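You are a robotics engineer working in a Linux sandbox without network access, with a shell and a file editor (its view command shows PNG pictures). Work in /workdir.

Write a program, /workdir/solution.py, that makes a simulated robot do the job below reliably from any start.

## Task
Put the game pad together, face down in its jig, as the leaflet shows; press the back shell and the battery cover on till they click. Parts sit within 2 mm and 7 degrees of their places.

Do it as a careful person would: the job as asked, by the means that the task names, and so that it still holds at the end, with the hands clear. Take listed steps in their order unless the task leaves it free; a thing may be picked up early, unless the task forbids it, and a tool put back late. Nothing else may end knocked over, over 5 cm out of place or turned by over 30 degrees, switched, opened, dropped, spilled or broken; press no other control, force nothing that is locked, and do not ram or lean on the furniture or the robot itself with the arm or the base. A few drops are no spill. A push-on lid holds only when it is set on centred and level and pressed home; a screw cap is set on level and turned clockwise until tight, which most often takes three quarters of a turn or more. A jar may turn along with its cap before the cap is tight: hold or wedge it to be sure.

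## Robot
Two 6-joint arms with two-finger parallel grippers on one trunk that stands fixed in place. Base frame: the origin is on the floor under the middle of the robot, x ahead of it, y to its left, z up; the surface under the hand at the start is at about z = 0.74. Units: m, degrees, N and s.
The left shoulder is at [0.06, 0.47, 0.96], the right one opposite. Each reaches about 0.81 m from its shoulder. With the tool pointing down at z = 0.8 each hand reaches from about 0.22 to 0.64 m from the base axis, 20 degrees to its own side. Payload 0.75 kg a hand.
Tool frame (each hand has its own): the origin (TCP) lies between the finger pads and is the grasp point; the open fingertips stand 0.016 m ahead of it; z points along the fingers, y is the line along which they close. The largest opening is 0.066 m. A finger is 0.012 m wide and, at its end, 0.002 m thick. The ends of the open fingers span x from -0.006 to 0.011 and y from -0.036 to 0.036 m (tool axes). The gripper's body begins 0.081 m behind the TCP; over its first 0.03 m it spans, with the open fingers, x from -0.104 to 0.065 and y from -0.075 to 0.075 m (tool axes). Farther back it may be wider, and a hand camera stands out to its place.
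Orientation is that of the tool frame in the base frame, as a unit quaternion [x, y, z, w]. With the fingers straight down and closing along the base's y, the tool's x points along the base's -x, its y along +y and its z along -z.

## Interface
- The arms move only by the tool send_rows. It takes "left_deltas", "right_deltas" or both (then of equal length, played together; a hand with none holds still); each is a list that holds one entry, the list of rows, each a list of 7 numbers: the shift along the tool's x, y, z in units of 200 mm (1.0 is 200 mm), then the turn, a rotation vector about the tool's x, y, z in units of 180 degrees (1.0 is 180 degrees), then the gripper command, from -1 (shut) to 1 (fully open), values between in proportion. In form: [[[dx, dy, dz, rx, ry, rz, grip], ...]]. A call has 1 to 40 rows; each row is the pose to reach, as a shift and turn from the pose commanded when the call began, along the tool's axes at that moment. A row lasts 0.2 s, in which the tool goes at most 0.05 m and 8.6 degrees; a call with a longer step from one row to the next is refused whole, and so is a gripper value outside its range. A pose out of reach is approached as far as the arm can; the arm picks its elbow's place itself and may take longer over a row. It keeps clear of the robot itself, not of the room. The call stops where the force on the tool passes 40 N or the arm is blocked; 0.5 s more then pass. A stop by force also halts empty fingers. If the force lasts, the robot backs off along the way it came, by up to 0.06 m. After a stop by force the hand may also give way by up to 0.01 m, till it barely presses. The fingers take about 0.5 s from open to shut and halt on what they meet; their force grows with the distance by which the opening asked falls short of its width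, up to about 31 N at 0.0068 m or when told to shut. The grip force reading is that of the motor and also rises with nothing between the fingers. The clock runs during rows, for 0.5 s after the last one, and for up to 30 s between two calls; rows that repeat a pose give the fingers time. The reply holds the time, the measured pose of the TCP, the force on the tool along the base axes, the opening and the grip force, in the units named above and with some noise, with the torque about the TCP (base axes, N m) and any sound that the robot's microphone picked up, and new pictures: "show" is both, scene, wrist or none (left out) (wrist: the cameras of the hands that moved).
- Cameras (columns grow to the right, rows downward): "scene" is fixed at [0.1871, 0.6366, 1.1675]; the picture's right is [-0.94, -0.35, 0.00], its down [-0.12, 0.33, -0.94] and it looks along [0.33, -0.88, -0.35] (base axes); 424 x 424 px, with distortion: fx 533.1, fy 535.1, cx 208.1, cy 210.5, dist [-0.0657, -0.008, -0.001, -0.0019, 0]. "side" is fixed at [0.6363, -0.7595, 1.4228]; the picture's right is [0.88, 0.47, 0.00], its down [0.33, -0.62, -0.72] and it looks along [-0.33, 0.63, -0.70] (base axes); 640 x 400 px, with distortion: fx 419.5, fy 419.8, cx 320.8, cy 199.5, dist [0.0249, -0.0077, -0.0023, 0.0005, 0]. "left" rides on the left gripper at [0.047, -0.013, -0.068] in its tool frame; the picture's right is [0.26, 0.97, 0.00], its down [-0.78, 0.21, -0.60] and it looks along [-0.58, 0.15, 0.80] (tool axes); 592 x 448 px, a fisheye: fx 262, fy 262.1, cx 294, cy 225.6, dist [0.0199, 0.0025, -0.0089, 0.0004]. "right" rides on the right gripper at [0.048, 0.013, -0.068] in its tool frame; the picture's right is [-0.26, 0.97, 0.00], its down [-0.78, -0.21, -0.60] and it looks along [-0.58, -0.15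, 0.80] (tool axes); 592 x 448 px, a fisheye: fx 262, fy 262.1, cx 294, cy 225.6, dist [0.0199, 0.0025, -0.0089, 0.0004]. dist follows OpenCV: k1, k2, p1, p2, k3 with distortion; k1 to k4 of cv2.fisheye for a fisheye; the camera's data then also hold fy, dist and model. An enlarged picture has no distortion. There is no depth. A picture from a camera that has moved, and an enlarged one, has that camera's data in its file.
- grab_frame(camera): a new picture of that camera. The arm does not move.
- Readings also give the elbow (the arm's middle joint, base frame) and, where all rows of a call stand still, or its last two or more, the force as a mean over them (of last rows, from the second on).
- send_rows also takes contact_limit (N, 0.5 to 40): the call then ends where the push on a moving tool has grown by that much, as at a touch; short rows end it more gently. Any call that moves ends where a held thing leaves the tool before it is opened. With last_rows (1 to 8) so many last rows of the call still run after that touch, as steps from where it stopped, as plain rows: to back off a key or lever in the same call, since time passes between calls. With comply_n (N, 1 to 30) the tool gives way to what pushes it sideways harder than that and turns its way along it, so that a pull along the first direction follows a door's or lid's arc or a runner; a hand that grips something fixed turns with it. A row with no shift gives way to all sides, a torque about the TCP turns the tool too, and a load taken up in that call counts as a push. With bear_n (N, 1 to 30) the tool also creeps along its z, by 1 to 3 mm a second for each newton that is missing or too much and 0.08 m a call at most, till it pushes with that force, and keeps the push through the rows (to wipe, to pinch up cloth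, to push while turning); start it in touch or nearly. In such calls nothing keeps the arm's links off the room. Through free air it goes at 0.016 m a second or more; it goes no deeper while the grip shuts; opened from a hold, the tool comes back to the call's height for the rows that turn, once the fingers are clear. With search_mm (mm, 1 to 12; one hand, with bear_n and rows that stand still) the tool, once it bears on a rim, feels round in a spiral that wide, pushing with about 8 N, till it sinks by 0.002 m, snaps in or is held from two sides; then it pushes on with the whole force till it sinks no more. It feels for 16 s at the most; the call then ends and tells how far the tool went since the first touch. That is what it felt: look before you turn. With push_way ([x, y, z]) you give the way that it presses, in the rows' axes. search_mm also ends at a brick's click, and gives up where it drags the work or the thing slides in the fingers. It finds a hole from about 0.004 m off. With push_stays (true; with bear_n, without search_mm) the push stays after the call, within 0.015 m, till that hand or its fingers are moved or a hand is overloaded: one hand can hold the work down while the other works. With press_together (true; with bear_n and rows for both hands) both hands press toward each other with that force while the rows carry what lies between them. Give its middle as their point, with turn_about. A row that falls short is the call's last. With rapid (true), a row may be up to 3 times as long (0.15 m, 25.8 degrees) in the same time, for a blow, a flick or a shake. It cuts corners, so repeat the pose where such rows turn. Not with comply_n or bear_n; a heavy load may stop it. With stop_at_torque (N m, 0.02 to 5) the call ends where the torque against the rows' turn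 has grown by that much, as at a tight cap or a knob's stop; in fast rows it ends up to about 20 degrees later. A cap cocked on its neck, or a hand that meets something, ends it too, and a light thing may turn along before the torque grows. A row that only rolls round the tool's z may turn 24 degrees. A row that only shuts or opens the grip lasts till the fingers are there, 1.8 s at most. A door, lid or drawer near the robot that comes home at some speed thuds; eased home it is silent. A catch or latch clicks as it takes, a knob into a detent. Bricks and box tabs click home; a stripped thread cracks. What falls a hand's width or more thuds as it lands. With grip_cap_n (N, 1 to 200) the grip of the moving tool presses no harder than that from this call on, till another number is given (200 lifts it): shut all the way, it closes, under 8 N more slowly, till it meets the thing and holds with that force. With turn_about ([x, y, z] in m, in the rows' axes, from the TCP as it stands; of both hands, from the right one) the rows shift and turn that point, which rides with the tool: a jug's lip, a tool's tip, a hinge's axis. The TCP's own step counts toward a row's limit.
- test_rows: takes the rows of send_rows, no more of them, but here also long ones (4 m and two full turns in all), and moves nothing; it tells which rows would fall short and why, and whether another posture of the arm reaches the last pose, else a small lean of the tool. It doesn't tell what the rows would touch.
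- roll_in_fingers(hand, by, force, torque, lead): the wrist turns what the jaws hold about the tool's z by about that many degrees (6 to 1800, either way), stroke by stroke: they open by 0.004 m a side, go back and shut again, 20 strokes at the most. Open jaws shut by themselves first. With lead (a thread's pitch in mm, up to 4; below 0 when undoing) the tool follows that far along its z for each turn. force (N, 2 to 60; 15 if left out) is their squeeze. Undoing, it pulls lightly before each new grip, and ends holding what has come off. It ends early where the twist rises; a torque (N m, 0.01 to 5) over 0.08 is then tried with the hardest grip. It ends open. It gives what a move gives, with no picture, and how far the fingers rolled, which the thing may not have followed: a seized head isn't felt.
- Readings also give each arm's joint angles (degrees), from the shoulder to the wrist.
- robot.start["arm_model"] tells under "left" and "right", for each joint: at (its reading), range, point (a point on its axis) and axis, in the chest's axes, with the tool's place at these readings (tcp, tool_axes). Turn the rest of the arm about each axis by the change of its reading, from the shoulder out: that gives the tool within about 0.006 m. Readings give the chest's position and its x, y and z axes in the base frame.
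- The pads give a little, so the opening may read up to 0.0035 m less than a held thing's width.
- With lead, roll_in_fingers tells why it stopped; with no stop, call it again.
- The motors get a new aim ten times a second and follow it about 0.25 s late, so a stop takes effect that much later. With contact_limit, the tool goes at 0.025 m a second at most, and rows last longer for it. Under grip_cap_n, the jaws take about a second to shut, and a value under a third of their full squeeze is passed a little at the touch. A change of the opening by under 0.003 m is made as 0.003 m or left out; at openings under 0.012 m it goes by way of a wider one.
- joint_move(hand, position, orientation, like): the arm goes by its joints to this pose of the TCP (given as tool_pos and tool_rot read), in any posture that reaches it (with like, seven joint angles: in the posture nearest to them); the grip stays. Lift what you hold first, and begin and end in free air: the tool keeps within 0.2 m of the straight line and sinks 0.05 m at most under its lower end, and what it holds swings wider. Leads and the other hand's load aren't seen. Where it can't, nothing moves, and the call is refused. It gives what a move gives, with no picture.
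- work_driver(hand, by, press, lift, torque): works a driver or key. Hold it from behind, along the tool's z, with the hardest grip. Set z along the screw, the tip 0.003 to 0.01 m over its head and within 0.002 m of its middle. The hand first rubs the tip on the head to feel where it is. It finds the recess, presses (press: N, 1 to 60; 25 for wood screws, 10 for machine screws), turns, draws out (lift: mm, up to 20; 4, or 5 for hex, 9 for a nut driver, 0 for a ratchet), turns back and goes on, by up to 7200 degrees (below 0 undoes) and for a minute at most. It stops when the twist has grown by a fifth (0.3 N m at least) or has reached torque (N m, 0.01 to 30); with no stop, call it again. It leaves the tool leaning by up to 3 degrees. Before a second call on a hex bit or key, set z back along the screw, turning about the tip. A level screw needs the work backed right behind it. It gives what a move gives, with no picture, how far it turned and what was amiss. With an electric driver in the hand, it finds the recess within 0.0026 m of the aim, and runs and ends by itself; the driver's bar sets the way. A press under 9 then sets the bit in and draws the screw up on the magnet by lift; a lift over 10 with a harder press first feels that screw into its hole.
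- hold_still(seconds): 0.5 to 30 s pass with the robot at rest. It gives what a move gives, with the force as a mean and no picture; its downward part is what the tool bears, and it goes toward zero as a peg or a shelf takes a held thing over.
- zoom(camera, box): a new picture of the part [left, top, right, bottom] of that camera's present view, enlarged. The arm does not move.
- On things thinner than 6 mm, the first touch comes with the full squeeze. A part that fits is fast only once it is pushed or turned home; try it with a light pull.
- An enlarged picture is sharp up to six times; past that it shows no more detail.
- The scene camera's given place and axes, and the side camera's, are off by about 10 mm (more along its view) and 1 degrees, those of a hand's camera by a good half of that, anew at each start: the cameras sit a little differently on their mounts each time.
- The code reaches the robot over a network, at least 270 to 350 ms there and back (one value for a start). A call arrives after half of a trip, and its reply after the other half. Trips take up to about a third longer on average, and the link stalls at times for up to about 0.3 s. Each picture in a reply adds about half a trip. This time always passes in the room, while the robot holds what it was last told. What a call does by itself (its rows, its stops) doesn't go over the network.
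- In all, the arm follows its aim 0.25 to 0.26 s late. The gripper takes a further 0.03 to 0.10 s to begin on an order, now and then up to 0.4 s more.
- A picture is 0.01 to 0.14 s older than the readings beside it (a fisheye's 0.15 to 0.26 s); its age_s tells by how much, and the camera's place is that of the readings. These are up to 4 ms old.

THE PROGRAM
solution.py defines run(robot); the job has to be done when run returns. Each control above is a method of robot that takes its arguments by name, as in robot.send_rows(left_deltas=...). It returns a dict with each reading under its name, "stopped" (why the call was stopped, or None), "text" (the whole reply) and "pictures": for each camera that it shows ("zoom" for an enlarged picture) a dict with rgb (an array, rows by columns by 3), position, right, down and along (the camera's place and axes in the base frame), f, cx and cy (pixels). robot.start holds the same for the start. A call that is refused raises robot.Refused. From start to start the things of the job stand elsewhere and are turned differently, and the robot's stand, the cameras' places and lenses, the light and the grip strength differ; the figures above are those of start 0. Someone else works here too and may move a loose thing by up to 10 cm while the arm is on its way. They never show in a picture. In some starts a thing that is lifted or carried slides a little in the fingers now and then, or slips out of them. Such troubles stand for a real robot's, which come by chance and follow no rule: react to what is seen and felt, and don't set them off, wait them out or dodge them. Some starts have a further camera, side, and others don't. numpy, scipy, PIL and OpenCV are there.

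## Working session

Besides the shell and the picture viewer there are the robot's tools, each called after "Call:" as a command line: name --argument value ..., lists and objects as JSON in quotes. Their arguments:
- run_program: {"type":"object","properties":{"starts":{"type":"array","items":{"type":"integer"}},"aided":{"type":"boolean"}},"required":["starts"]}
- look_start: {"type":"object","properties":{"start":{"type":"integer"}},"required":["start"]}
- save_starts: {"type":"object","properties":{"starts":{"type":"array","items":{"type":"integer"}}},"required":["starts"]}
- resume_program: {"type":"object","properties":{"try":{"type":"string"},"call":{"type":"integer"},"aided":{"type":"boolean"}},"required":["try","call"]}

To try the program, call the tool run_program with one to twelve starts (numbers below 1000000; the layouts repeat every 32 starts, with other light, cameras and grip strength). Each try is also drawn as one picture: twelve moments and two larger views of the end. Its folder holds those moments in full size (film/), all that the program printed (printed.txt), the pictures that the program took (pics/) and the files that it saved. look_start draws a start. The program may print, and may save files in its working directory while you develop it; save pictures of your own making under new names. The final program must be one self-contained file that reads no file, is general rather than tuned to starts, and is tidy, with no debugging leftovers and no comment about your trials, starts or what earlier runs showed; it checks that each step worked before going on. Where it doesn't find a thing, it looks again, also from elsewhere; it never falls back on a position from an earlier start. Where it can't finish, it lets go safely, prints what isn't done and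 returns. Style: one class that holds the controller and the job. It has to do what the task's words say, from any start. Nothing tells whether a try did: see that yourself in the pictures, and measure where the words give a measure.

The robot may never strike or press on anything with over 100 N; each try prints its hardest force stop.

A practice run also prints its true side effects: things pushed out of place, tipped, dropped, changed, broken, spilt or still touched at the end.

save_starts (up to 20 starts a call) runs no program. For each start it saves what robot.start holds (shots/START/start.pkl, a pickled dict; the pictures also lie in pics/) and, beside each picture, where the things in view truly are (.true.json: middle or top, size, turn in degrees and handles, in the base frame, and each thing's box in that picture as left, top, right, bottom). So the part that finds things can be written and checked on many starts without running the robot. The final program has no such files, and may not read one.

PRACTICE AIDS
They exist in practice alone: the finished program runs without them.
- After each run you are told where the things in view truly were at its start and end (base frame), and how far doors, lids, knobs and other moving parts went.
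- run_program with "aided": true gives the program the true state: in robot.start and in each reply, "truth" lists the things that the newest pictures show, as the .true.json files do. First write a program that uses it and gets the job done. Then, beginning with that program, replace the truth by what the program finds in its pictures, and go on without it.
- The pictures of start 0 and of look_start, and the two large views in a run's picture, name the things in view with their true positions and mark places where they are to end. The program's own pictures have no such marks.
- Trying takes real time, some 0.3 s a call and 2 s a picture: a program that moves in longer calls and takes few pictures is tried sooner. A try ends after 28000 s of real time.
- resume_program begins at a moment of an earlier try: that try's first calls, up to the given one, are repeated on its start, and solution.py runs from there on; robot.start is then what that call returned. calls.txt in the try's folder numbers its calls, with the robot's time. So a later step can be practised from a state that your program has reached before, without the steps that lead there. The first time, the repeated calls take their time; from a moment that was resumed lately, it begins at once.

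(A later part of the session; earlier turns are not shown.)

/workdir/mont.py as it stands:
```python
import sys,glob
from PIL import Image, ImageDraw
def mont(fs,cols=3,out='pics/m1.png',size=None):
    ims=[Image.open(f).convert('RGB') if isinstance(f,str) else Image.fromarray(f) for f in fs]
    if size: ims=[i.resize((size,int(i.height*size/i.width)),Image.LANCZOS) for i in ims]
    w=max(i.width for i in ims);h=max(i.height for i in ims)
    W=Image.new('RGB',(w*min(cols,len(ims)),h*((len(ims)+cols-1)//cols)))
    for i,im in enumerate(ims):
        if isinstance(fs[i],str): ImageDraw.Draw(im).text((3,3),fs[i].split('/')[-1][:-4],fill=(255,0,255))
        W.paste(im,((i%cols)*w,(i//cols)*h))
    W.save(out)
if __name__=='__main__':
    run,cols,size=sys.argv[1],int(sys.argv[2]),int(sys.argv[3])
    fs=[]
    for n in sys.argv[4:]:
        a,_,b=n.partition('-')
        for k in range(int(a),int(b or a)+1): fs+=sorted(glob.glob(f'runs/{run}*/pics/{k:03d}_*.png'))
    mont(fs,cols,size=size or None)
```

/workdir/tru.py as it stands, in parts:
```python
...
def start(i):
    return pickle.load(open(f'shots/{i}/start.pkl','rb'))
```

```bash
cd /workdir && sed -n 1400,1735p core.py
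```

```text
        raise RuntimeError(f'no {task.kind} is to be found')

    def forget(self, part):
        self.parts = [other for other in self.parts if other is not part]

    def look_down(self, arm):
        """Rise from where the hand is and take a wide picture."""
        arm.grip = FULL_OPENING
        self.travel(arm, self.easiest_hand((*self.hand_pose(arm)[:2, 3], self.table + 130), 5, [arm])[1], 130)
        return self.photograph(arm)

    # ------------------------------------------------------------------------ handling

    def clear_way(self, arm):
        self.busy = arm
        for other in self.arms:
            if other is not arm and other.side * self.hand_pose(other)[1, 3] < 300:
                self.park(other)

    def align(self, arm, goal, points, across, upright):
        """Nudge the hand until the points that ride with it are where the goal pose has them."""
        carried = apply(inv(goal), points)
        for attempt in range(8):
            errors = apply(self.hand_pose(arm), carried) - points
            slack = 1 + attempt / 7
            if abs(errors[:, 2].mean()) > upright * slack:
                self.creep(arm, goal, points.mean(0), [SHOULDER, *WRIST], touching=attempt > 2)
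            elif norm(errors[:, :2], axis=1).max() > across * slack:
                self.creep(arm, goal, points.mean(0), WRIST)
            else:
                break

    def pick_up(self, part, plan):
        """Grip the part and lift it. Returns whether it is in the hand."""
        arm, grip = plan.arm, plan.grip
        self.clear_way(arm)
        arm.grip = min(grip.span + PICK_GAP, FULL_OPENING)
        goal = part.pose @ grip.approach
        self.travel(arm, flat(z=surface(part.shape, part.pose)[:, 2].max() + 4 - lowest_tip(goal)) @ goal)
        doubt = spread(1.5, 1.5, 1, 0.4, 3.5 if part.kind == 'direction key' else 1.5)
        view = self.close_up(arm, part, 6)
        result = self.sight(view, part, part.pose, doubt)
        if not (result.fair or result.tone > 0.95 and result.match > 0.55):
            other = self.search_pose(view, part)
            part.pose = other.pose if other.fair else part.pose
            return False
        part.pose = result.pose
        goal = part.pose @ grip.approach
        self.move(arm, goal, pace=4)
        self.align(arm, goal, goal[None, :3, 3], 1.0, 0.9)
        if grip.level == 0:
            self.creep(arm, flat(z=-1.5) @ goal, goal[:3, 3] - (0, 0, 1.5), [SHOULDER, *WRIST], touching=True)
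        arm.held, arm.width = inv(self.hand_pose(arm)) @ goal @ inv(grip.hand), grip.width
        arm.held[1, 3] = inv(grip.hand)[1, 3]
        self.set_grip(arm, 0, grip_cap_n=grip.force)
        self.clicked = False
        self.move(arm, flat(z=15) @ self.hand_pose(arm), pace=6)
        return self.sight_held(arm, part) is not None

    def carry(self, arm, part, goal):
        """Take the held part to a hand pose, low over what lies between, so that it would not fall far."""
        here = self.hand_pose(arm)
        hands = np.array([here, *self.line(arm, here, goal, 22)])
        ground = cv2.dilate(self.ground_map(part).clip(6).astype(np.float32), disc(20))
        grid = np.mgrid[-0.5:0.5:7j, -0.5:0.5:3j, 0:1:2j].reshape(3, -1).T * part.shape.size
        lifts = self.needed_lift(ground, hands, arm.width, arm.width, apply(arm.held, grid))
        heights = np.minimum(hands[:, 2, 3] + lifts + 12, self.table + CROSSING)
        hands[:, 2, 3] = ndimage.uniform_filter1d(ndimage.maximum_filter1d(heights, 3), 3)
        try:
            self.move(arm, *hands, goal)
        except Unreachable:
            self.travel(arm, goal)

    def release(self, arm, part=None):
        """Let go and rise. The fingers open as widely as the room allows, so as not to drag the part up."""
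        hand, heights = self.hand_pose(arm), self.height_map(part, 2)
        limit = max(self.needed_lift(self.height_map(part, 0), hand, arm.width, arm.width), -1) + 0.1
        opening, widest = (min(arm.width + gap, FULL_OPENING) for gap in (RELEASE_GAP, 3.5 * RELEASE_GAP))
        while opening < widest and self.needed_lift(heights, hand, opening + 1, opening + 1) < limit:
            opening += 1
        arm.grip = min(opening, widest)
        self.send(arm, [arm.aim] * 4)
        self.move(arm, flat(z=22) @ self.hand_pose(arm), pace=6)

    def laying_pose(self, arm, part, place):
        """The hand pose that lays the held part there, pivoted only as far as the arm and the table require."""
        pivots = np.arange(-40, 45, 10)
        hands = np.array([place @ inv(arm.held) @ step((0, 0, 0, 0, angle, 0)) for angle in np.radians(pivots)])
        hands[:, 2, 3] += [self.table - surface(part.shape, hand @ arm.held)[:, 2].min() for hand in hands]
        lifts = self.needed_lift(self.height_map(part, 0), hands, arm.width, arm.width).clip(0)
        best = np.argmin(self.strain(arm, hands, LEEWAY).clip(0, 250) / 10 + lifts + np.abs(pivots) / 2)
        return flat(z=lifts[best]) @ hands[best]

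    def lay_down(self, arm, part, place):
        """Lay the held part on the table, unless it is lost on the way."""
        self.carry(arm, part, flat(z=8) @ self.laying_pose(arm, part, place))
        if self.sight_held(arm, part) is None and arm.opening < 6:
            return
        self.move(arm, flat(z=-0.5) @ self.laying_pose(arm, part, place), pace=3, touching=True)
        part.pose = place
        self.release(arm, part)

    def put_back(self, arm, part):
        """Lay down what the hand still holds. If it has lost the part, suppose that to lie below it."""
        if arm.grip > 0:
            return
        self.send(arm, [arm.aim] * 4)
        if arm.opening > 6:
            places = self.spare_places(part)
            hands = places @ inv(arm.held)
            costs = (self.strain(arm, hands, LEEWAY - 2) + self.crowding(part, hands, arm.width, RELEASE_GAP, 20)
                     + norm(places[:, :3, 3] - part.pose[:3, 3], axis=1) / 100)
            self.lay_down(arm, part, places[costs.argmin()])
        if arm.grip == 0:
            part.pose[2, 3] = self.table + np.median(self.ground_map(part)[self.footprint(surface(part.shape, part.pose))])

    def insert(self, arm, part, task):
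        """Carry the held part to its seat and probe till it engages. Returns the seat if it has.

        A part that meets a rim stays on it and feels round: lifting it off could drag the game pad along.
        """
        ends = np.array([(side * 0.4 * part.shape.size[0], 0, 0) for side in (1, -1)])
        outward = (self.base_of(task).pose @ task.seat)[:2, 3] - arm.shoulder[:2]
        seat, drift = None, PRESS_DRIFT * outward / norm(outward)
        for attempt in range(12):
            if seat is None:
                seat, aloft = self.best_seat(arm, part, task), True
                if seat is None:
                    return None
                self.carry(arm, part, flat(z=task.entry + 7) @ self.base_of(task).pose @ seat @ inv(arm.held))
            view = self.sight_held(arm, part, 20)
            if view is None:
                return None
            target = self.sight_base(view, task) @ seat
            goal = target @ inv(arm.held)
            opened = min(arm.width + RELEASE_GAP, FULL_OPENING)
            tight, roomy = (self.needed_lift(self.height_map(part, margin), goal, arm.width, opened) for margin in (0, 2))
            lift = max(0, tight, min(roomy, task.entry - 3))
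            if lift > task.entry - 2 or not np.isfinite(self.strain(arm, goal, LEEWAY)):
                seat = None
                continue
            mouth, probe = flat(z=task.entry + 2), flat(z=max(lift, task.entry - 3))
            askew = norm(difference(self.hand_pose(arm), goal)[3:]) > np.radians(1.5 if aloft else 3)
            if askew:
                self.move(arm, flat(z=task.entry + 5) @ goal, pace=5)
            if askew or aloft:
                self.align(arm, mouth @ goal, apply(mouth @ target, ends), 0.55, 1.0)
            stir = 2.2 + 0.15 * attempt if attempt else 0    # a wide spiral could lever the game pad out of the jig
            self.creep(arm, probe @ goal, (probe @ target)[:3, 3], [SHOULDER, *WRIST], True, stir, drift)
            *aside, height = (self.hand_pose(arm) @ arm.held - target)[:3, 3]
            if height < task.entry - 1.2:
                if height > lift + 1.5:
                    self.move(arm, flat(z=lift + 0.3) @ goal, pace=2, touching=True)
                self.sight_held(arm, part)
                if apply(inv(target) @ part.pose, ends)[:, 2].max() < task.entry - 1:
                    return seat
            elif stir:
                drift = np.clip(drift + np.multiply(aside, 0.7), -3, 3)
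            aloft = attempt % 3 == 2
            if aloft:
                self.move(arm, flat(z=task.entry + 6) @ goal, pace=5)

    def press(self, spot, force=None, shift=(0, 0)):
        """Press on a spot with shut fingers: lightly, or with a force that lasts through a shift.

        The shoulder is the softest joint, so the force is upright when the aim swings round the shoulder.
        """
        arm, hand = self.easiest_hand(spot, 0, self.arms)
        hand = hand @ flat(-3 * min(1, (180 - lean(hand)) / 10))
        hand = flat(z=spot[2] - lowest_tip(hand)) @ hand
        self.clear_way(arm)
        arm.grip = 0
        self.travel(arm, flat(z=8) @ hand)
        over = flat(z=2.5) @ hand
        self.align(arm, over, over[None, :3, 3], 1.2, 1.2)
        if force:
            outward = (spot - arm.shoulder) / norm(spot - arm.shoulder)
            way = outward * outward[2] - (0, 0, 1)
            places = np.linspace((0, 0), shift, int(norm(shift) / 3) + 1)
            aims = [arm.aim] * 15 + [flat(*place) @ arm.aim for place in places]
            self.send(arm, aims, bear_n=force, push_way=(way / norm(way) @ arm.aim[:3, :3]).tolist())
            self.take_aim(arm)
        else:
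            self.creep(arm, flat(z=-3) @ hand, hand[:3, 3] - (0, 0, 3), [SHOULDER, *WRIST], touching=True)
        self.move(arm, flat(z=22) @ self.hand_pose(arm), pace=10, touching=True)
        arm.grip = FULL_OPENING
        self.move(arm, flat(z=28) @ hand)

    def slide_clear(self, part, distance):
        """Slide a part onto free table within that distance of a shoulder. Returns whether it did."""
        on_jig = self.map_value(self.height_map(part, 0), part.pose[:3, 3]) > 10
        if on_jig or lean(part.pose) > TOPPLED or surface(part.shape, part.pose)[:, 2].min() > self.table + 6:
            return False
        inward = min(((arm.shoulder - part.pose[:3, 3])[:2] for arm in self.arms), key=norm)
        downhill = part.pose[:2, 2] / max(norm(part.pose[:2, 2]), 0.15)
        wanted = 30 * downhill + inward * max(0, 1 - distance / norm(inward))
        shifts = np.array([shift for shift in product(range(-70, 75, 5), repeat=2) if norm(shift) < 72])
        rims = apply(part.pose, self.corners(part.shape, 0))[:, :2]
        rims = np.linspace(rims, np.roll(rims, 1, axis=0), 12).reshape(-1, 2) + shifts[:, None]
        cramped = (15 - self.map_value(self.free_room(part), rims)).clip(0)
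        shift = shifts[np.argmin(norm(shifts - wanted, axis=1) + 3 * cramped.max(1) + 10 * cramped.mean(1))]
        if norm(shift) < 10:
            return False
        spots = apply(part.pose, np.array(PRESS_SPOTS[KINDS[part.kind][0]], float))
        self.press(spots[np.argmax(spots[:, :2] @ shift)], 4, shift)
        part.pose = flat(*part.pose[:2, 3] + shift, self.table, yaw_of(part.pose))
        return True

    def seating(self, part, task, seat):
        """Look at a part that was let go. Returns its pose relative to the seat, or None if it is not there."""
        view = self.close_up(self.busy, part, 20)
        target = self.sight_base(view, task) @ seat
        result, other = (self.sight(view, part, guess, spread(0.7, 0.7, 0.8, 2, 1.5)) for guess in (target, part.pose))
        if (other.good, other.support) > (result.good, result.support + 4):
            result = other
        offset = inv(target) @ result.pose
        if result.fair and norm(offset[:2, 3]) < 2.5:
            part.pose = result.pose
            return offset

    def settle(self, part, task, seat):
        """Check that the part that was let go lies in its seat, and press it home. Returns whether it is in."""
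        spots = np.array(PRESS_SPOTS[KINDS[part.kind][0]], float)
        for attempt in range(6):
            offset = self.seating(part, task, seat)
            if offset is None or not task.clicks and norm(offset[:2, 3]) > 1.5 and lean(offset) > 6 and attempt:
                return False
            rises = (apply(offset, spots) - spots)[:, 2]
            latched = self.clicked or not task.clicks
            if latched and rises.max() < 1.3 + 0.3 * attempt and lean(offset) < 5 + 0.7 * attempt:
                return True
            spot = spots[0 if not latched and rises.max() < rises[0] + 1 else rises.argmax()]
            self.press(apply(part.pose, spot), None if latched else min(22 + 3 * attempt, 30))
        return False

    def bring(self, part, task):
        """Take the part one stage toward its seat. Returns the seat if the part was let go in it."""
        plan = self.plan(part, task)
        stuck = plan is None or self.misses >= (1 if lean(part.pose) > 8 else 2)
        with suppress(Unreachable, self.robot.Refused):
            if stuck and self.slide_clear(part, 620 if plan else 590 - 15 * self.misses):
                self.misses = 0
                return None
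        self.misses += 1
        if plan is None:
            self.forget(part)
            return None
        with suppress(Unreachable, self.robot.Refused):
            if self.pick_up(part, plan):
                self.misses = 0
                if plan.spare is not None:
                    self.lay_down(plan.arm, part, plan.spare)
                elif (seat := self.insert(plan.arm, part, task)) is not None:
                    self.release(plan.arm, part)
                    return seat
        self.put_back(plan.arm, part)

    def taken_seat(self, part, task):
        """The seat in which the part lies already, or None."""
        for seat in self.seats(task):
            offset = difference(self.base_of(task).pose @ seat, part.pose)
            if norm(offset[:2]) < 3.5 and offset[2] < task.entry - 1 and norm(offset[3:]) < np.radians(9):
                return seat

    def review(self):
        """Look whether a finger has levered out a button beside the newest part. Such a one counts as loose again."""
        *earlier, newest = self.fitted
        for part in earlier:
            if part.shape is SHAPES['button'] is newest.shape:
                result = self.sight(self.close_up(self.busy, part, 10), part, part.pose, spread(0.7, 0.7, 0.8, 2, 1.5))
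                if np.isfinite(result.support) and not (result.good and norm((result.pose - part.pose)[:3, 3]) < 3):
                    self.fitted = [other for other in self.fitted if other is not part]
                    self.parts.insert(0, part)

    def lies_flat(self):
        """Look whether the closed game pad lies flat in the jig, and not with a side or an end on the jig's rim."""
        case, doubt = self.base_of(STEPS[-1]), spread(0.7, 0.7, 0.7, 0.2, 0.25)
        self.travel(self.busy, self.viewpoints(self.busy)[0])
        view = self.close_up(self.busy, case, 8)
        level = self.sight(view, case, case.pose, doubt)
        perched = max(self.sight(view, case, self.shell.pose @ perch(*side) @ case.task.seat, doubt).support
                      for side in product((-1, 0, 1), repeat=2) if any(side))
        return perched < max(level.support, 0) * (1.3 if (level.pose - case.pose)[2, 3] < 1.4 else 1) + 25

    def open_steps(self):
        return [task for task in STEPS if not any(part.task is task for part in self.fitted)]

    def install(self, task):
        """Do one step of the leaflet."""
        seat, handled = None, False
        for _ in range(20):
            with suppress(Unreachable, self.robot.Refused):
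                part = self.locate(task)
                seat = self.taken_seat(part, task) if seat is None else None
                if seat is None:
                    seat, handled = self.bring(part, task), True
                if seat is not None and self.settle(part, task, seat):
                    self.forget(part)
                    part.pose, part.task = self.base_of(task).pose @ seat, task
                    self.fitted.append(part)
                    if handled:
                        self.review()
                    return
        raise RuntimeError(f'the {task.kind} cannot be brought into its place')

    def withdraw(self, arm):
        """Let go of what the hand still holds, close above the ground, and take the hand clear."""
        with suppress(Unreachable, self.robot.Refused):
            if arm.grip == 0 and arm.opening > 6:
                hand = self.hand_pose(arm)
                lift = self.needed_lift(self.ground_map(None), hand, arm.width, arm.width)
                self.move(arm, flat(z=min(0, lift + 10)) @ hand, pace=6, touching=True)
                self.release(arm)
        with suppress(Unreachable, self.robot.Refused):
            arm.grip = FULL_OPENING
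            self.park(arm)

    def assemble(self):
        """Do the whole job, or as much of it as can be done."""
        try:
            self.prepare()
            for _ in range(3 * len(STEPS)):
                for task in self.open_steps()[:1]:
                    self.install(task)
            if not self.open_steps() and not self.lies_flat():
                print('The game pad rests on the rim of its jig, not flat in it.')
        except (RuntimeError, self.robot.Refused) as trouble:
            print(f'Stopped, as {trouble}.')
        missing = ', '.join(task.kind for task in self.open_steps())
        print(f'Not fitted: {missing}.' if missing else 'The game pad is assembled.')
        for arm in self.arms:
            self.withdraw(arm)


def run(robot):
    GamePadAssembler(robot).assemble()
```

```bash
cd /workdir && python mont.py 087_start662 4 320 300-390 && ls -la pics/m1.png
```

```text
-rw-r--r-- 1 agent agent 2391122 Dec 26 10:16 pics/m1.png
```

View /workdir/pics/m1.png

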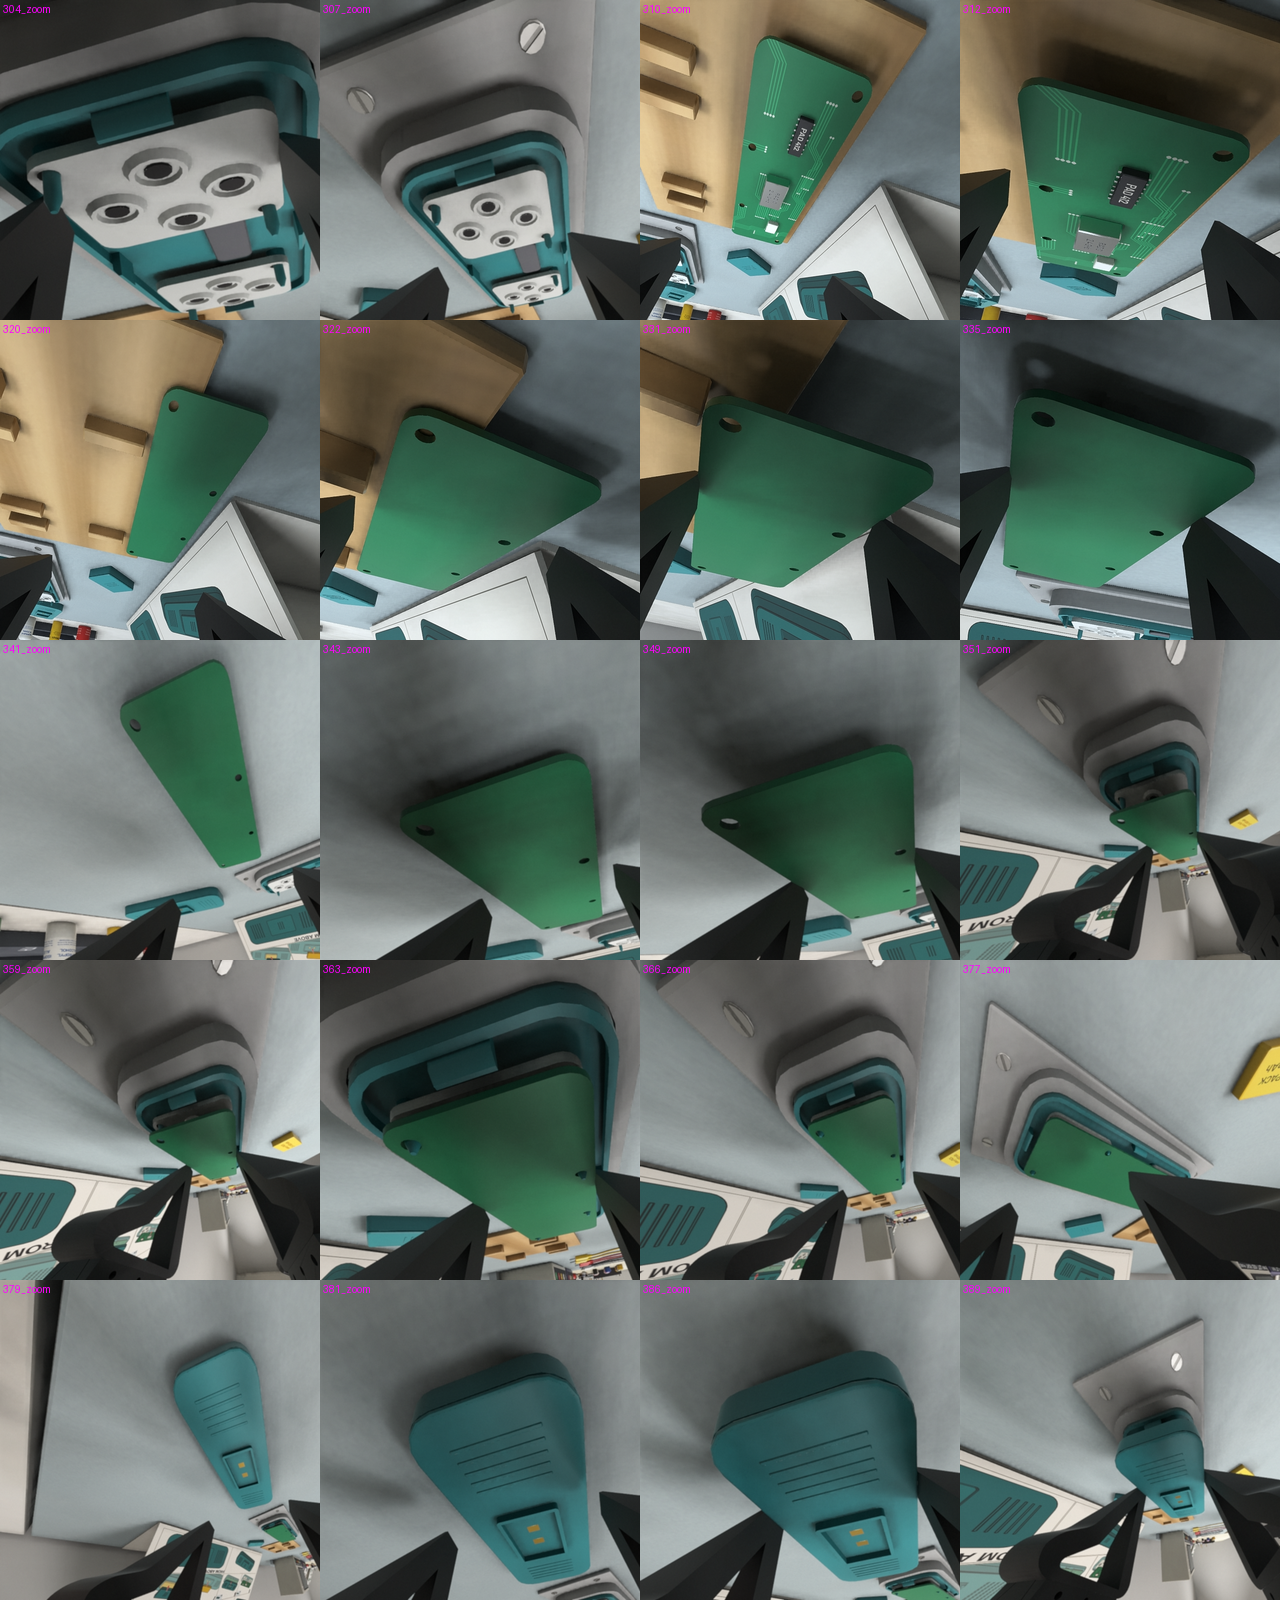

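```bash
cd /workdir && sed -n 255,300p runs/087_start662/calls.txt | cut -c1-160; ls runs/087_start662/pics | grep -E '^(31[0-9]|32[0-2])'; cat runs/087_start662/pics/312_zoom.json; cat dev.py | head -120
```

```text
255 636.4 s zoom
256 639.5 s send_rows
257 641.1 s send_rows
258 642.8 s send_rows
259 645.0 s send_rows
260 647.1 s send_rows
261 647.5 s zoom
262 649.9 s send_rows
263 652.6 s send_rows
264 653.0 s zoom
265 661.3 s send_rows
266 668.1 s send_rows
267 668.5 s zoom
268 671.9 s send_rows
269 672.2 s zoom
270 674.6 s send_rows
271 676.6 s send_rows
272 680.5 s send_rows
273 682.8 s send_rows
274 684.5 s send_rows
275 687.3 s send_rows
276 687.7 s zoom
277 695.5 s send_rows
278 695.9 s zoom
279 698.3 s send_rows
280 700.2 s send_rows
281 702.5 s send_rows
282 704.2 s send_rows
283 706.2 s send_rows
284 708.4 s send_rows
285 709.9 s send_rows
286 712.2 s send_rows
287 712.5 s zoom
288 718.3 s send_rows
289 723.4 s send_rows
290 723.8 s zoom
291 726.5 s send_rows
292 728.2 s send_rows
293 730.9 s send_rows
294 737.5 s send_rows
295 742.3 s send_rows
296 742.7 s zoom
297 750.4 s send_rows
298 750.8 s zoom
299 753.3 s send_rows
300 755.2 s send_rows
310_zoom.json
310_zoom.png
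312_zoom.json
312_zoom.png
320_zoom.json
320_zoom.png
322_zoom.json
322_zoom.png
{"position": [0.614, 0.3091, 0.7963], "right": [0.9737, 0.1769, -0.1434], "down": [0.1851, -0.2479, 0.9509], "along": [0.1326, -0.9525, -0.2741], "f": 674.7, "cx": 307.8, "cy": 489.0, "age_s": 0.231}import sys,pickle,time,os
sys.path.insert(0,'/workdir')
from core import *
import core
np.set_printoptions(linewidth=200,suppress=True,precision=2)
def overlay(s,view,shape,placed,obstacles,txt=''):
    im=(255*(view.rgb/255.)**.75).astype(np.uint8).copy()
    P,uv,n,ty=s.visible_edges(view,shape,placed,obstacles)
    for u in uv: cv2.circle(im,tuple((u*16).astype(int).tolist()),12,(255,0,0),-1,cv2.LINE_AA,4)
    cv2.putText(im,txt,(4,585),0,.55,(255,0,255),2)
    return im
class Dev(GamePadAssembler):
    def __init__(s,robot):
        s.out=open('log.txt','w'); s.nfit=0; s.fits=[]; s.t=0; os.makedirs('f',exist_ok=True); s.views=[]; s.npic=0
        super().__init__(robot)
    def log(s,*a): print(f'{s.t:6.1f}',*a,file=s.out,flush=True)
    def read(s,arm,reply): s.t=reply['time_s']; s.reply=reply; s.short=reply['text'] if 'out of reach' in reply.get('text','') else getattr(s,'short',''); super().read(arm,reply)
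    def photograph(s,arm,points=None):
        v=super().photograph(arm,points); v.n=s.npic; s.npic+=1
        s.views.append(Record(arm=arm.name,q=v.q,opening=v.opening,lens=v.lens,n=v.n)); return v
    def send(s,arm,aims,**o):
        try: r=super().send(arm,aims,**o)
        except Unreachable: s.log('TEXT short',[l for l in s.short.split('\n') if 'out of reach' in l]); raise
        if r['stopped']: s.log('STOP',r['stopped'])
        if 'bear_n' in o: s.log('BEAR',o['bear_n'],r[arm.name+'_ft_force'],r.get(arm.name+'_mean force'),s.hand_pose(arm)[:3,3],'aim',arm.aim[:3,3]-s.forward(arm,arm.q)[0][:3,3])
        snd=[l for l in r['text'].split('\n') if not l.startswith(('left','right','chest','time_s','stops so far')) and l.strip()]
        if snd: s.log('TEXT',snd)
        return r
    def move(s,arm,*w,**k):
        r=super().move(arm,*w,**k); h=s.hand_pose(arm); d=difference(w[-1],h)
        s.log('  mv',arm.name[0],w[-1][:3,3].round(0),'err',h[:3,3]-w[-1][:3,3],np.degrees(d[3:]),'F',r[arm.name+'_ft_force'],'rch',int(s.reach(arm,h)))
        return r
    def fit(s,view,shape,colour,guess,cov,obstacles=(),turns=(0,)):
        r=super().fit(view,shape,colour,guess,cov,obstacles,turns); d=difference(guess,r.pose)
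        name=([k for k,v in SHAPES.items() if v is shape]+['fingers'])[0]
        s.log(f'fit{s.nfit} v{view.n}',name,f'm{r.match:.2f} t{r.tone:.2f}','d',d[:3],np.degrees(d[3:]))
        cv2.imwrite(f'f/{s.nfit:03d}.jpg',overlay(s,view,shape,r.pose,obstacles,f'{s.nfit} {name} m{r.match:.2f} t{r.tone:.2f}')[...,::-1])
        s.fits.append(Record(n=view.n,name=name,colour=colour,guess=guess,cov=cov,obstacles=obstacles,turns=turns,r=r,camera=s.camera_pose(view.arm,view.q))); s.nfit+=1
        return r
    def solve_calibration(s):
        super().solve_calibration()
        res=np.array([difference(s.shell.pose,s.camera_pose(a,q)@x) for a,q,x in s.sightings]); res[:,3:]*=57.3
        s.log('cal',s.shell.pose[:3,3],'rms',np.sqrt((res**2).mean(0)))
    def dump(s):
        st={k:v for k,v in s.robot.start.items()}
        pickle.dump(dict(start=st,arms=s.arms,views=s.views,fits=s.fits,shell=s.shell,parts=s.parts,table=s.table,clutter=s.clutter,mat=s.mat,extra=getattr(s,'extra',None)),open('dump.pkl','wb'))
def restore(run):
    import glob
    D=pickle.load(open(glob.glob(f'/workdir/runs/{run}*/dump.pkl')[0],'rb'))
    s=GamePadAssembler(Record(start=D['start'])); s.arms=D['arms']; s.shell=D['shell']; s.parts=D['parts']; s.table=D['table']; s.clutter=D['clutter']; s.mat=D.get('mat')
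    for v in D['views']: v.arm=s.arms[v.arm=='right']; v.rgb=v.lens['rgb'].astype(np.float32)
    return s,Record(**D)
def fmt(p):
    return f'[{p[0,3]:.1f} {p[1,3]:.1f} {p[2,3]:.1f} y{np.degrees(np.arctan2(p[1,0],p[0,0])):.1f} t{np.degrees(np.arccos(min(1,p[2,2]))):.1f}]'
def _plan(s,part,task):
    t=time.time(); p=GamePadAssembler.plan(s,part,task)
    if p is None: s.log('PLAN none',part.kind,fmt(part.pose)); return p
    h=p.grip.hand
    s.log('PLAN',part.kind,fmt(part.pose),p.arm.name,f'c{p.cost:.1f} w{p.grip.width} l{p.grip.level} tilt{180-lean(h):.0f} off',h[:2,3].round(0),'spare '+fmt(p.spare) if p.spare is not None else ''); return p
Dev.plan=_plan
def _wrap(name,show):
    def f(s,*a,**k):
        r=getattr(GamePadAssembler,name)(s,*a,**k); s.log(name.upper(),*show(s,r,*a)); return r
    setattr(Dev,name,f)
DEG=np.array([1,1,1,57.3,57.3,57.3])
def _held(s,arm,part,margin=5):
    h0=arm.held; r=GamePadAssembler.sight_held(s,arm,part,margin)
    s.log('HELD',r is not None,round(arm.opening,1),'chg',difference(np.eye(4),arm.held@inv(h0))*DEG,fmt(inv(s.shell.pose)@part.pose)); return r
Dev.sight_held=_held
def _creep(s,arm,goal,point,joints,touching=False,stir=0,drift=(0,0)):
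    r=GamePadAssembler.creep(s,arm,goal,point,joints,touching,stir,drift); h=s.hand_pose(arm)
    s.log('PROBE' if touching else '  cr',len(joints),apply(h@inv(goal),point)-point,np.degrees(difference(goal,h)[3:]),f'stir{stir} {np.array(drift)}' if stir else ''); return r
Dev.creep=_creep
_wrap('seating',lambda s,r,*a:(False,) if r is None else (True,difference(np.eye(4),r)*DEG))
_wrap('set_grip',lambda s,r,arm,o:(o,'->',arm.opening,s.reply[arm.name+'_grip_force']))
_wrap('insert',lambda s,r,*a:(r is not None,))
_wrap('best_seat',lambda s,r,*a:(None if r is None else fmt(r),))
_wrap('pick_up',lambda s,r,*a:(r,))
_wrap('examine',lambda s,r,p,*t:(r,fmt(p.pose)))
_wrap('search_pose',lambda s,r,*a:(r.good,fmt(r.pose),round(r.match,2),round(r.support)))
_wrap('unknown_parts',lambda s,r,*a:[p.kind[:8]+str(p.pose[:3,3].round().astype(int))+f'{p.doubt:.1f}' for p in r if p.doubt<3 or len(a[1])==1])
_wrap('lay_down',lambda s,r,*a:())
_wrap('press',lambda s,r,*a:(s.busy.name,a[1] if len(a)>1 else 'slide'))
_wrap('lies_flat',lambda s,r,*a:(r,))
_wrap('review',lambda s,r,*a:([t.kind for t in s.open_steps() if IDX[id(t)]<max(IDX[id(p.task)] for p in s.fitted)],))
IDX={id(t):i for i,t in enumerate(STEPS)}
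class Calls:
    def __init__(s,robot,n=0): s.r=robot; s.n=n; s.start=robot.start; s.Refused=robot.Refused
    def __getattr__(s,k):
        f=getattr(s.r,k)
        def g(**a): s.n+=1; return f(**a)
        return g
STATE=['arms','table','shell','parts','fitted','sightings','clutter','mat','busy']
def checkpoint(s,i):
    pickle.dump(dict(start=s.robot.start,n=s.robot.n,state={k:getattr(s,k) for k in STATE}),open(f'ck{i}.pkl','wb'))
    s.log('=====',i,STEPS[i].kind if i<len(STEPS) else 'end','call',s.robot.n)
def resumed(robot,run,i):
    import glob
    D=pickle.load(open(glob.glob(f'/workdir/runs/{run}*/ck{i}.pkl')[0],'rb'))
    r=Calls(robot,D['n']); r.start=D['start']; s=Dev(r); s.__dict__.update(D['state']); s.t=robot.start['time_s']
    for p in [s.shell,*s.parts,*s.fitted]: p.shape=SHAPES[KINDS[p.kind][0]]
    for p,t in zip(s.fitted,STEPS): p.task=next(u for u in STEPS if np.allclose(u.seat,p.task.seat) and u.kind==p.kind) if hasattr(p,'task') else t
    return s
def full(robot,run=None,first=0,last=12):
    s=resumed(robot,run,first) if run else Dev(Calls(robot))
    try:
        if not run:
            s.prepare()
            if LEAF: leaflet(s)
        for i in range(first,last):
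            checkpoint(s,i)
            for _ in range(6):
                if s.open_steps() and IDX[id(s.open_steps()[0])]<=i: s.log('INSTALL',IDX[id(s.open_steps()[0])]); s.install(s.open_steps()[0])
        checkpoint(s,last)
        print('done',s.t,'PERCHED' if last==12 and not s.lies_flat() else '')
    except RuntimeError as e: print('FAILED',e,s.t)
    else:
        for a in s.arms: s.withdraw(a)
    finally: s.dump()
```

```bash
cd /workdir && cat plain.py; cat sm.sh; cat mont.py; ls old | tail -5; ls *.py
```

```text
import sys
sys.path.insert(0,'/workdir')
from dev import *
def run(robot):
    full(robot)
for r in runs/$1*; do echo -n "#### $r $(tail -1 $r/printed.txt | cut -c1-100)"; sed -n '/=====/,$p' $r/log.txt | grep -v "stops so far: ., the hardest at .. N'.$" | grep -E "=====|False|TEXT|PRESS|SEARCH_POSE|spare|none|None|SEATING|PROBE" | awk '/=====/{printf " |%s ",substr($4,1,4);r=0;next} /PROBE.*stir/{printf "s";next} /PROBE/{printf "p";next} /heard: snap/{printf "*";next} /PRESS/{printf ($4=="None"?"t":"P");next} /spare/{if(!r)printf "R";r=1;next} /SEATING True/{printf ".";next} {printf " <%s>",substr($0,1,70)}' | tr -s ' '; echo; done
import sys,glob
from PIL import Image, ImageDraw
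def mont(fs,cols=3,out='pics/m1.png',size=None):
    ims=[Image.open(f).convert('RGB') if isinstance(f,str) else Image.fromarray(f) for f in fs]
    if size: ims=[i.resize((size,int(i.height*size/i.width)),Image.LANCZOS) for i in ims]
    w=max(i.width for i in ims);h=max(i.height for i in ims)
    W=Image.new('RGB',(w*min(cols,len(ims)),h*((len(ims)+cols-1)//cols)))
    for i,im in enumerate(ims):
        if isinstance(fs[i],str): ImageDraw.Draw(im).text((3,3),fs[i].split('/')[-1][:-4],fill=(255,0,255))
        W.paste(im,((i%cols)*w,(i//cols)*h))
    W.save(out)
if __name__=='__main__':
    run,cols,size=sys.argv[1],int(sys.argv[2]),int(sys.argv[3])
    fs=[]
    for n in sys.argv[4:]:
        a,_,b=n.partition('-')
        for k in range(int(a),int(b or a)+1): fs+=sorted(glob.glob(f'runs/{run}*/pics/{k:03d}_*.png'))
    mont(fs,cols,size=size or None)
mb.py
poses.pkl
shell.pkl
shell2.pkl
strip.pkl
ab.py
bundle.py
ck.py
cmpv.py
col.py
core.py
dev.py
e1.py
e10.py
e11.py
e2.py
e3.py
e4.py
e5.py
e6.py
e7.py
e8.py
e9.py
ed.py
exp27.py
exp28.py
exp29.py
exp_last.py
fin.py
flat.py
fm.py
leaf.py
lean.py
lib0.py
mine.py
mix.py
mont.py
p81.py
p82.py
plain.py
reach.py
reg.py
sab.py
show.py
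smoke.py
solution.py
st1.py
str.py
t1.py
t10.py
t11.py
t11b.py
t12.py
t13.py
t14.py
t15.py
t16.py
t17.py
t18.py
t19.py
t2.py
t20.py
t21.py
t22.py
t23.py
t24.py
t25.py
t26.py
t27.py
t28.py
t29.py
t3.py
t30.py
t31.py
t32.py
t33.py
t34.py
t35.py
t36.py
t37.py
t38.py
t39.py
t4.py
t40.py
t41.py
t42.py
t43.py
t44.py
t45.py
t46.py
t47.py
t48.py
t49.py
t5.py
t50.py
t51.py
t52.py
t53.py
t54.py
t55.py
t56.py
t57.py
t58.py
t59.py
t6.py
t60.py
t61.py
t62.py
t63.py
t64.py
t65.py
t66.py
t7.py
t70.py
t71.py
t8.py
t9.py
tru.py
two.py
```

```bash
cd /workdir && cat > solution.py <<'EOF'
def brief(tag, r):
    t=[x for x in r.get('truth',[]) if 'board' in str(x.get('name',''))]
    print(tag, r['time_s'], r['left_tool_pos'], r['left_opening'], r['left_grip_force'], r['left_ft_force'], r['stopped'] if 'stopped' in r else '', t)
def run(robot):
    brief('start', robot.start)
    r=robot.grab_frame(camera='left'); print([x for x in r.get('truth',[]) if 'board' in str(x)])
    robot.zoom(camera='left',box=[120,60,470,410])
    r=robot.send_rows(left_deltas=[[[0,0,0,0,0,0,-1]]],grip_cap_n=16,show='both'); brief('shut',r)
    robot.zoom(camera='left',box=[120,60,470,410])
EOF
```

```text
(no output)
```

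Call:
resume_program --try "087_start662" --call 271 --aided true

```text
start 662: the program ran to its end; ended at 680 s after 4 calls; force stops 0; side effects: pad board is still touched; picture: runs/088_start662/film.png
truly, at the start (base frame, m): orange pad button middle [0.384, -0.114, 0.746], turned 148.0 degrees; cream pad button middle [0.418, -0.18, 0.746], turned 81.0 degrees; cream pad button middle [0.591, -0.122, 0.746], turned -111.0 degrees; orange pad button middle [0.586, -0.05, 0.746], turned 37.0 degrees; direction key middle [0.442, 0.163, 0.746], turned -34.0 degrees; start key strip middle [0.41, -0.036, 0.745], turned -121.0 degrees; contact rubber middle [0.565, 0.23, 0.756], turned -90.0 degrees; contact rubber middle [0.565, 0.154, 0.756], turned -90.0 degrees; pad circuit board middle [0.626, 0.192, 0.758], turned -90.0 degrees; battery pack middle [0.427, 0.046, 0.744], turned -49.0 degrees; back shell middle [0.499, -0.211, 0.749], turned 72.0 degrees; battery cover middle [0.63, 0.046, 0.746], turned 135.0 degrees; front shell middle [0.525, 0.0, 0.759], turned -90.0 degrees; ribbed rest middle [0.596, 0.192, 0.747], turned -90.0 degrees; polish bottle middle [0.35, -0.382, 0.776], turned -95.0 degrees; alcohol bottle middle [0.425, -0.382, 0.783], turned -80.0 degrees
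truly, at the end (base frame, m): orange pad button middle [0.525, -0.03, 0.753], turned 56.0 degrees; cream pad button middle [0.537, -0.042, 0.753], turned 165.0 degrees; cream pad button middle [0.525, -0.054, 0.753], turned -79.0 degrees; orange pad button middle [0.513, -0.042, 0.753], turned 64.0 degrees; direction key middle [0.525, 0.042, 0.753], turned -90.0 degrees; start key strip middle [0.519, 0.0, 0.753], turned -91.0 degrees; contact rubber middle [0.526, -0.042, 0.761], turned -90.0 degrees; contact rubber middle [0.526, 0.042, 0.761], turned -180.0 degrees; pad circuit board middle [0.627, 0.192, 0.758], turned -91.0 degrees; battery pack middle [0.427, 0.046, 0.744], turned -49.0 degrees; back shell middle [0.499, -0.211, 0.749], turned 72.0 degrees; battery cover middle [0.63, 0.046, 0.746], turned 135.0 degrees; ribbed rest middle [0.596, 0.192, 0.747], turned -90.0 degrees; polish bottle middle [0.35, -0.382, 0.776], turned -95.0 degrees; alcohol bottle middle [0.425, -0.382, 0.783], turned -80.0 degrees; yellow plug middle [0.534, 0.447, 0.746], turned -90.0 degrees
start 676.6 [0.6248, 0.2297, 0.7673] 0.0548 0.1 [-9.9, 2.4, 1.0] None [{'name': 'pad circuit board', 'centre': [0.626, 0.192, 0.758], 'size': [0.132, 0.046, 0.007], 'yaw': -90.0, 'tilt': 0, 'foot_top_z': [0.754, 0.761]}]
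[{'name': 'pad circuit board', 'centre': [0.626, 0.192, 0.758], 'size': [0.132, 0.046, 0.007], 'yaw': -90.0, 'tilt': 0, 'foot_top_z': [0.754, 0.761]}]
shut 679.4 [0.6254, 0.2292, 0.7683] 0.0452 14.3 [-16.3, 3.2, 1.8] None [{'name': 'pad circuit board', 'centre': [0.627, 0.192, 0.758], 'size': [0.132, 0.046, 0.007], 'yaw': -91.0, 'tilt': 1, 'foot_top_z': [0.754, 0.762]}]
```

```bash
cd /workdir && cp core.py solution.py; ls runs | tail -3
```

```text
087_start667
087_start670
088_start662
```

```bash
cd /workdir && ls runs/088_start662/pics && python -c "
from mont import mont
import glob
mont(sorted(glob.glob('runs/088_start662/pics/*zoom.png'))+sorted(glob.glob('runs/088_start662/pics/*scene.png')),3,size=500)"
cat > solution.py <<'EOF'
def brief(tag, r):
    t=[x for x in r.get('truth',[]) if 'board' in str(x.get('name',''))]
    print(tag, r['time_s'], r['left_tool_pos'], r['left_opening'], r['left_grip_force'], r['left_ft_force'], r['stopped'] if 'stopped' in r else '', t)
def run(robot):
    brief('start', robot.start); print(robot.start.get('text'))
    r=robot.grab_frame(camera='left'); print([x for x in r.get('truth',[]) if 'board' in str(x)])
    robot.zoom(camera='left',box=[120,60,470,410])
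EOF
```

```text
316_left.json
316_left.png
318_zoom.json
318_zoom.png
319_left.json
319_left.png
319_scene.json
319_scene.png
320_zoom.json
320_zoom.png
```

View /workdir/pics/m1.png

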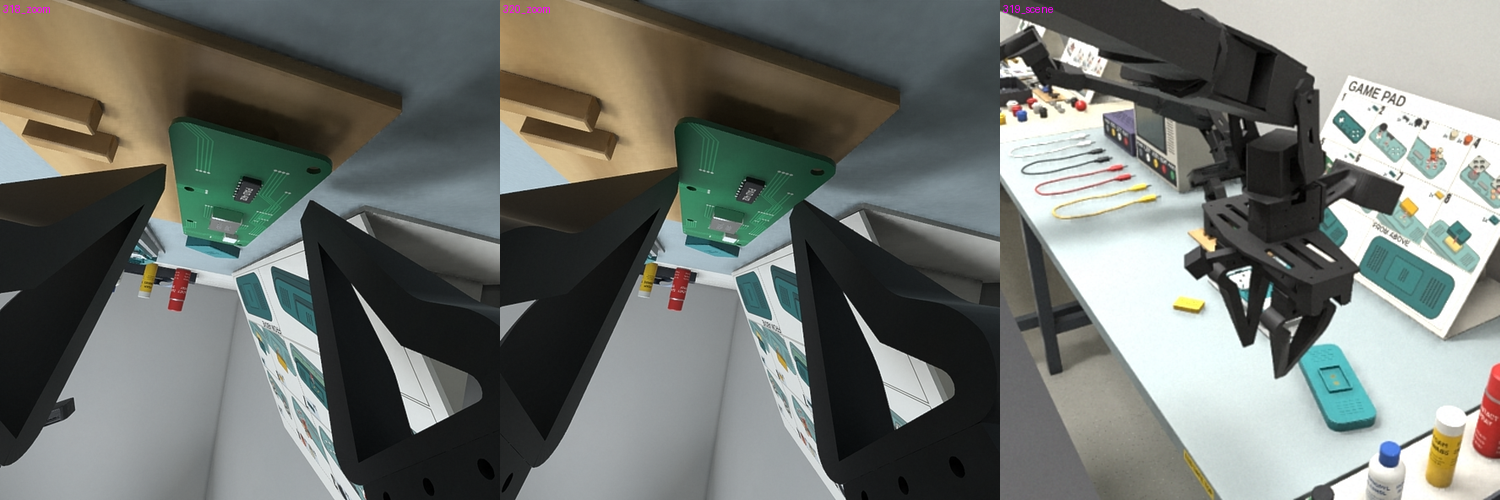

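Call:
resume_program --try "087_start662" --call 273 --aided true

```text
start 662: the program ran to its end; ended at 684 s after 2 calls; force stops 0; side effects: pad board is still touched; picture: runs/089_start662/film.png
truly, at the start (base frame, m): orange pad button middle [0.384, -0.114, 0.746], turned 148.0 degrees; cream pad button middle [0.418, -0.18, 0.746], turned 81.0 degrees; cream pad button middle [0.591, -0.122, 0.746], turned -111.0 degrees; orange pad button middle [0.586, -0.05, 0.746], turned 37.0 degrees; direction key middle [0.442, 0.163, 0.746], turned -34.0 degrees; start key strip middle [0.41, -0.036, 0.745], turned -121.0 degrees; contact rubber middle [0.565, 0.23, 0.756], turned -90.0 degrees; contact rubber middle [0.565, 0.154, 0.756], turned -90.0 degrees; pad circuit board middle [0.626, 0.192, 0.758], turned -90.0 degrees; battery pack middle [0.427, 0.046, 0.744], turned -49.0 degrees; back shell middle [0.499, -0.211, 0.749], turned 72.0 degrees; battery cover middle [0.63, 0.046, 0.746], turned 135.0 degrees; front shell middle [0.525, 0.0, 0.759], turned -90.0 degrees; ribbed rest middle [0.596, 0.192, 0.747], turned -90.0 degrees; polish bottle middle [0.35, -0.382, 0.776], turned -95.0 degrees; alcohol bottle middle [0.425, -0.382, 0.783], turned -80.0 degrees
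truly, at the end (base frame, m): start key strip middle [0.519, 0.0, 0.753], turned -91.0 degrees; contact rubber middle [0.526, -0.042, 0.761], turned -90.0 degrees; contact rubber middle [0.526, 0.042, 0.761], turned -180.0 degrees; pad circuit board middle [0.635, 0.189, 0.77], turned -90.0 degrees; battery pack middle [0.427, 0.046, 0.744], turned -49.0 degrees; back shell middle [0.499, -0.211, 0.749], turned 72.0 degrees; battery cover middle [0.63, 0.046, 0.746], turned 135.0 degrees; ribbed rest middle [0.585, 0.19, 0.747], turned -89.0 degrees; polish bottle middle [0.35, -0.382, 0.776], turned -95.0 degrees; alcohol bottle middle [0.425, -0.382, 0.783], turned -80.0 degrees; yellow plug middle [0.534, 0.447, 0.746], turned -90.0 degrees; swab tube middle [0.505, -0.381, 0.783], turned -85.0 degrees; front shell middle [0.525, 0.0, 0.759], turned -90.0 degrees; leaflet middle [0.784, 0.0, 0.873], turned -90.0 degrees; yellow plug middle [0.54, 0.513, 0.746], turned -90.0 degrees; contact spray can middle [0.585, -0.38, 0.792], turned -105.0 degrees
start 682.8 [0.6289, 0.228, 0.7942] 0.0004 32.3 [-11.1, 2.3, 1.5] None [{'name': 'pad circuit board', 'centre': [0.634, 0.189, 0.769], 'size': [0.132, 0.046, 0.007], 'yaw': -90.0, 'tilt': 89, 'foot_top_z': [0.746, 0.792]}]
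time_s: 682.8
left_tool_pos: [0.6289, 0.228, 0.7942]
left_tool_rot: [0.681, 0.654, -0.224, 0.243]
left_ft_force: [-11.1, 2.3, 1.5]
left_ft_torque: [0.1, 0.23, -0.21]
left_opening: 0.0004
left_grip_force: 32.3
left_joint angles: [11.7, 62.6, 0.0, 45.8, 41.0, 67.7, -95.4]
left_elbow: [0.348, 0.4101, 1.0448]
right_tool_pos: [0.3249, -0.3243, 0.9472]
right_tool_rot: [-0.015, 0.999, -0.006, 0.036]
right_ft_force: [0.8, 0.4, -0.3]
right_ft_torque: [0.0, -0.05, 0.03]
right_opening: 0.0469
right_grip_force: 0.1
right_joint angles: [30.6, -8.3, 0.0, 121.6, -3.0, 63.5, 30.1]
right_elbow: [0.0741, -0.462, 1.2649]
left joints allow a turn about the tool's z of: [80.0, -270.0]
chest position: [-0.0, -0.0001, 0.9601]
chest axes: [[1.0, 0.0, 0.0], [0.0, 1.0, 0.0], [0.0, 0.0, 1.0]]
[{'name': 'pad circuit board', 'centre': [0.634, 0.189, 0.769], 'size': [0.132, 0.046, 0.007], 'yaw': -90.0, 'tilt': 89, 'foot_top_z': [0.746, 0.792]}]
```

```bash
cd /workdir && cp core.py solution.py
```

```text
(no output)
```

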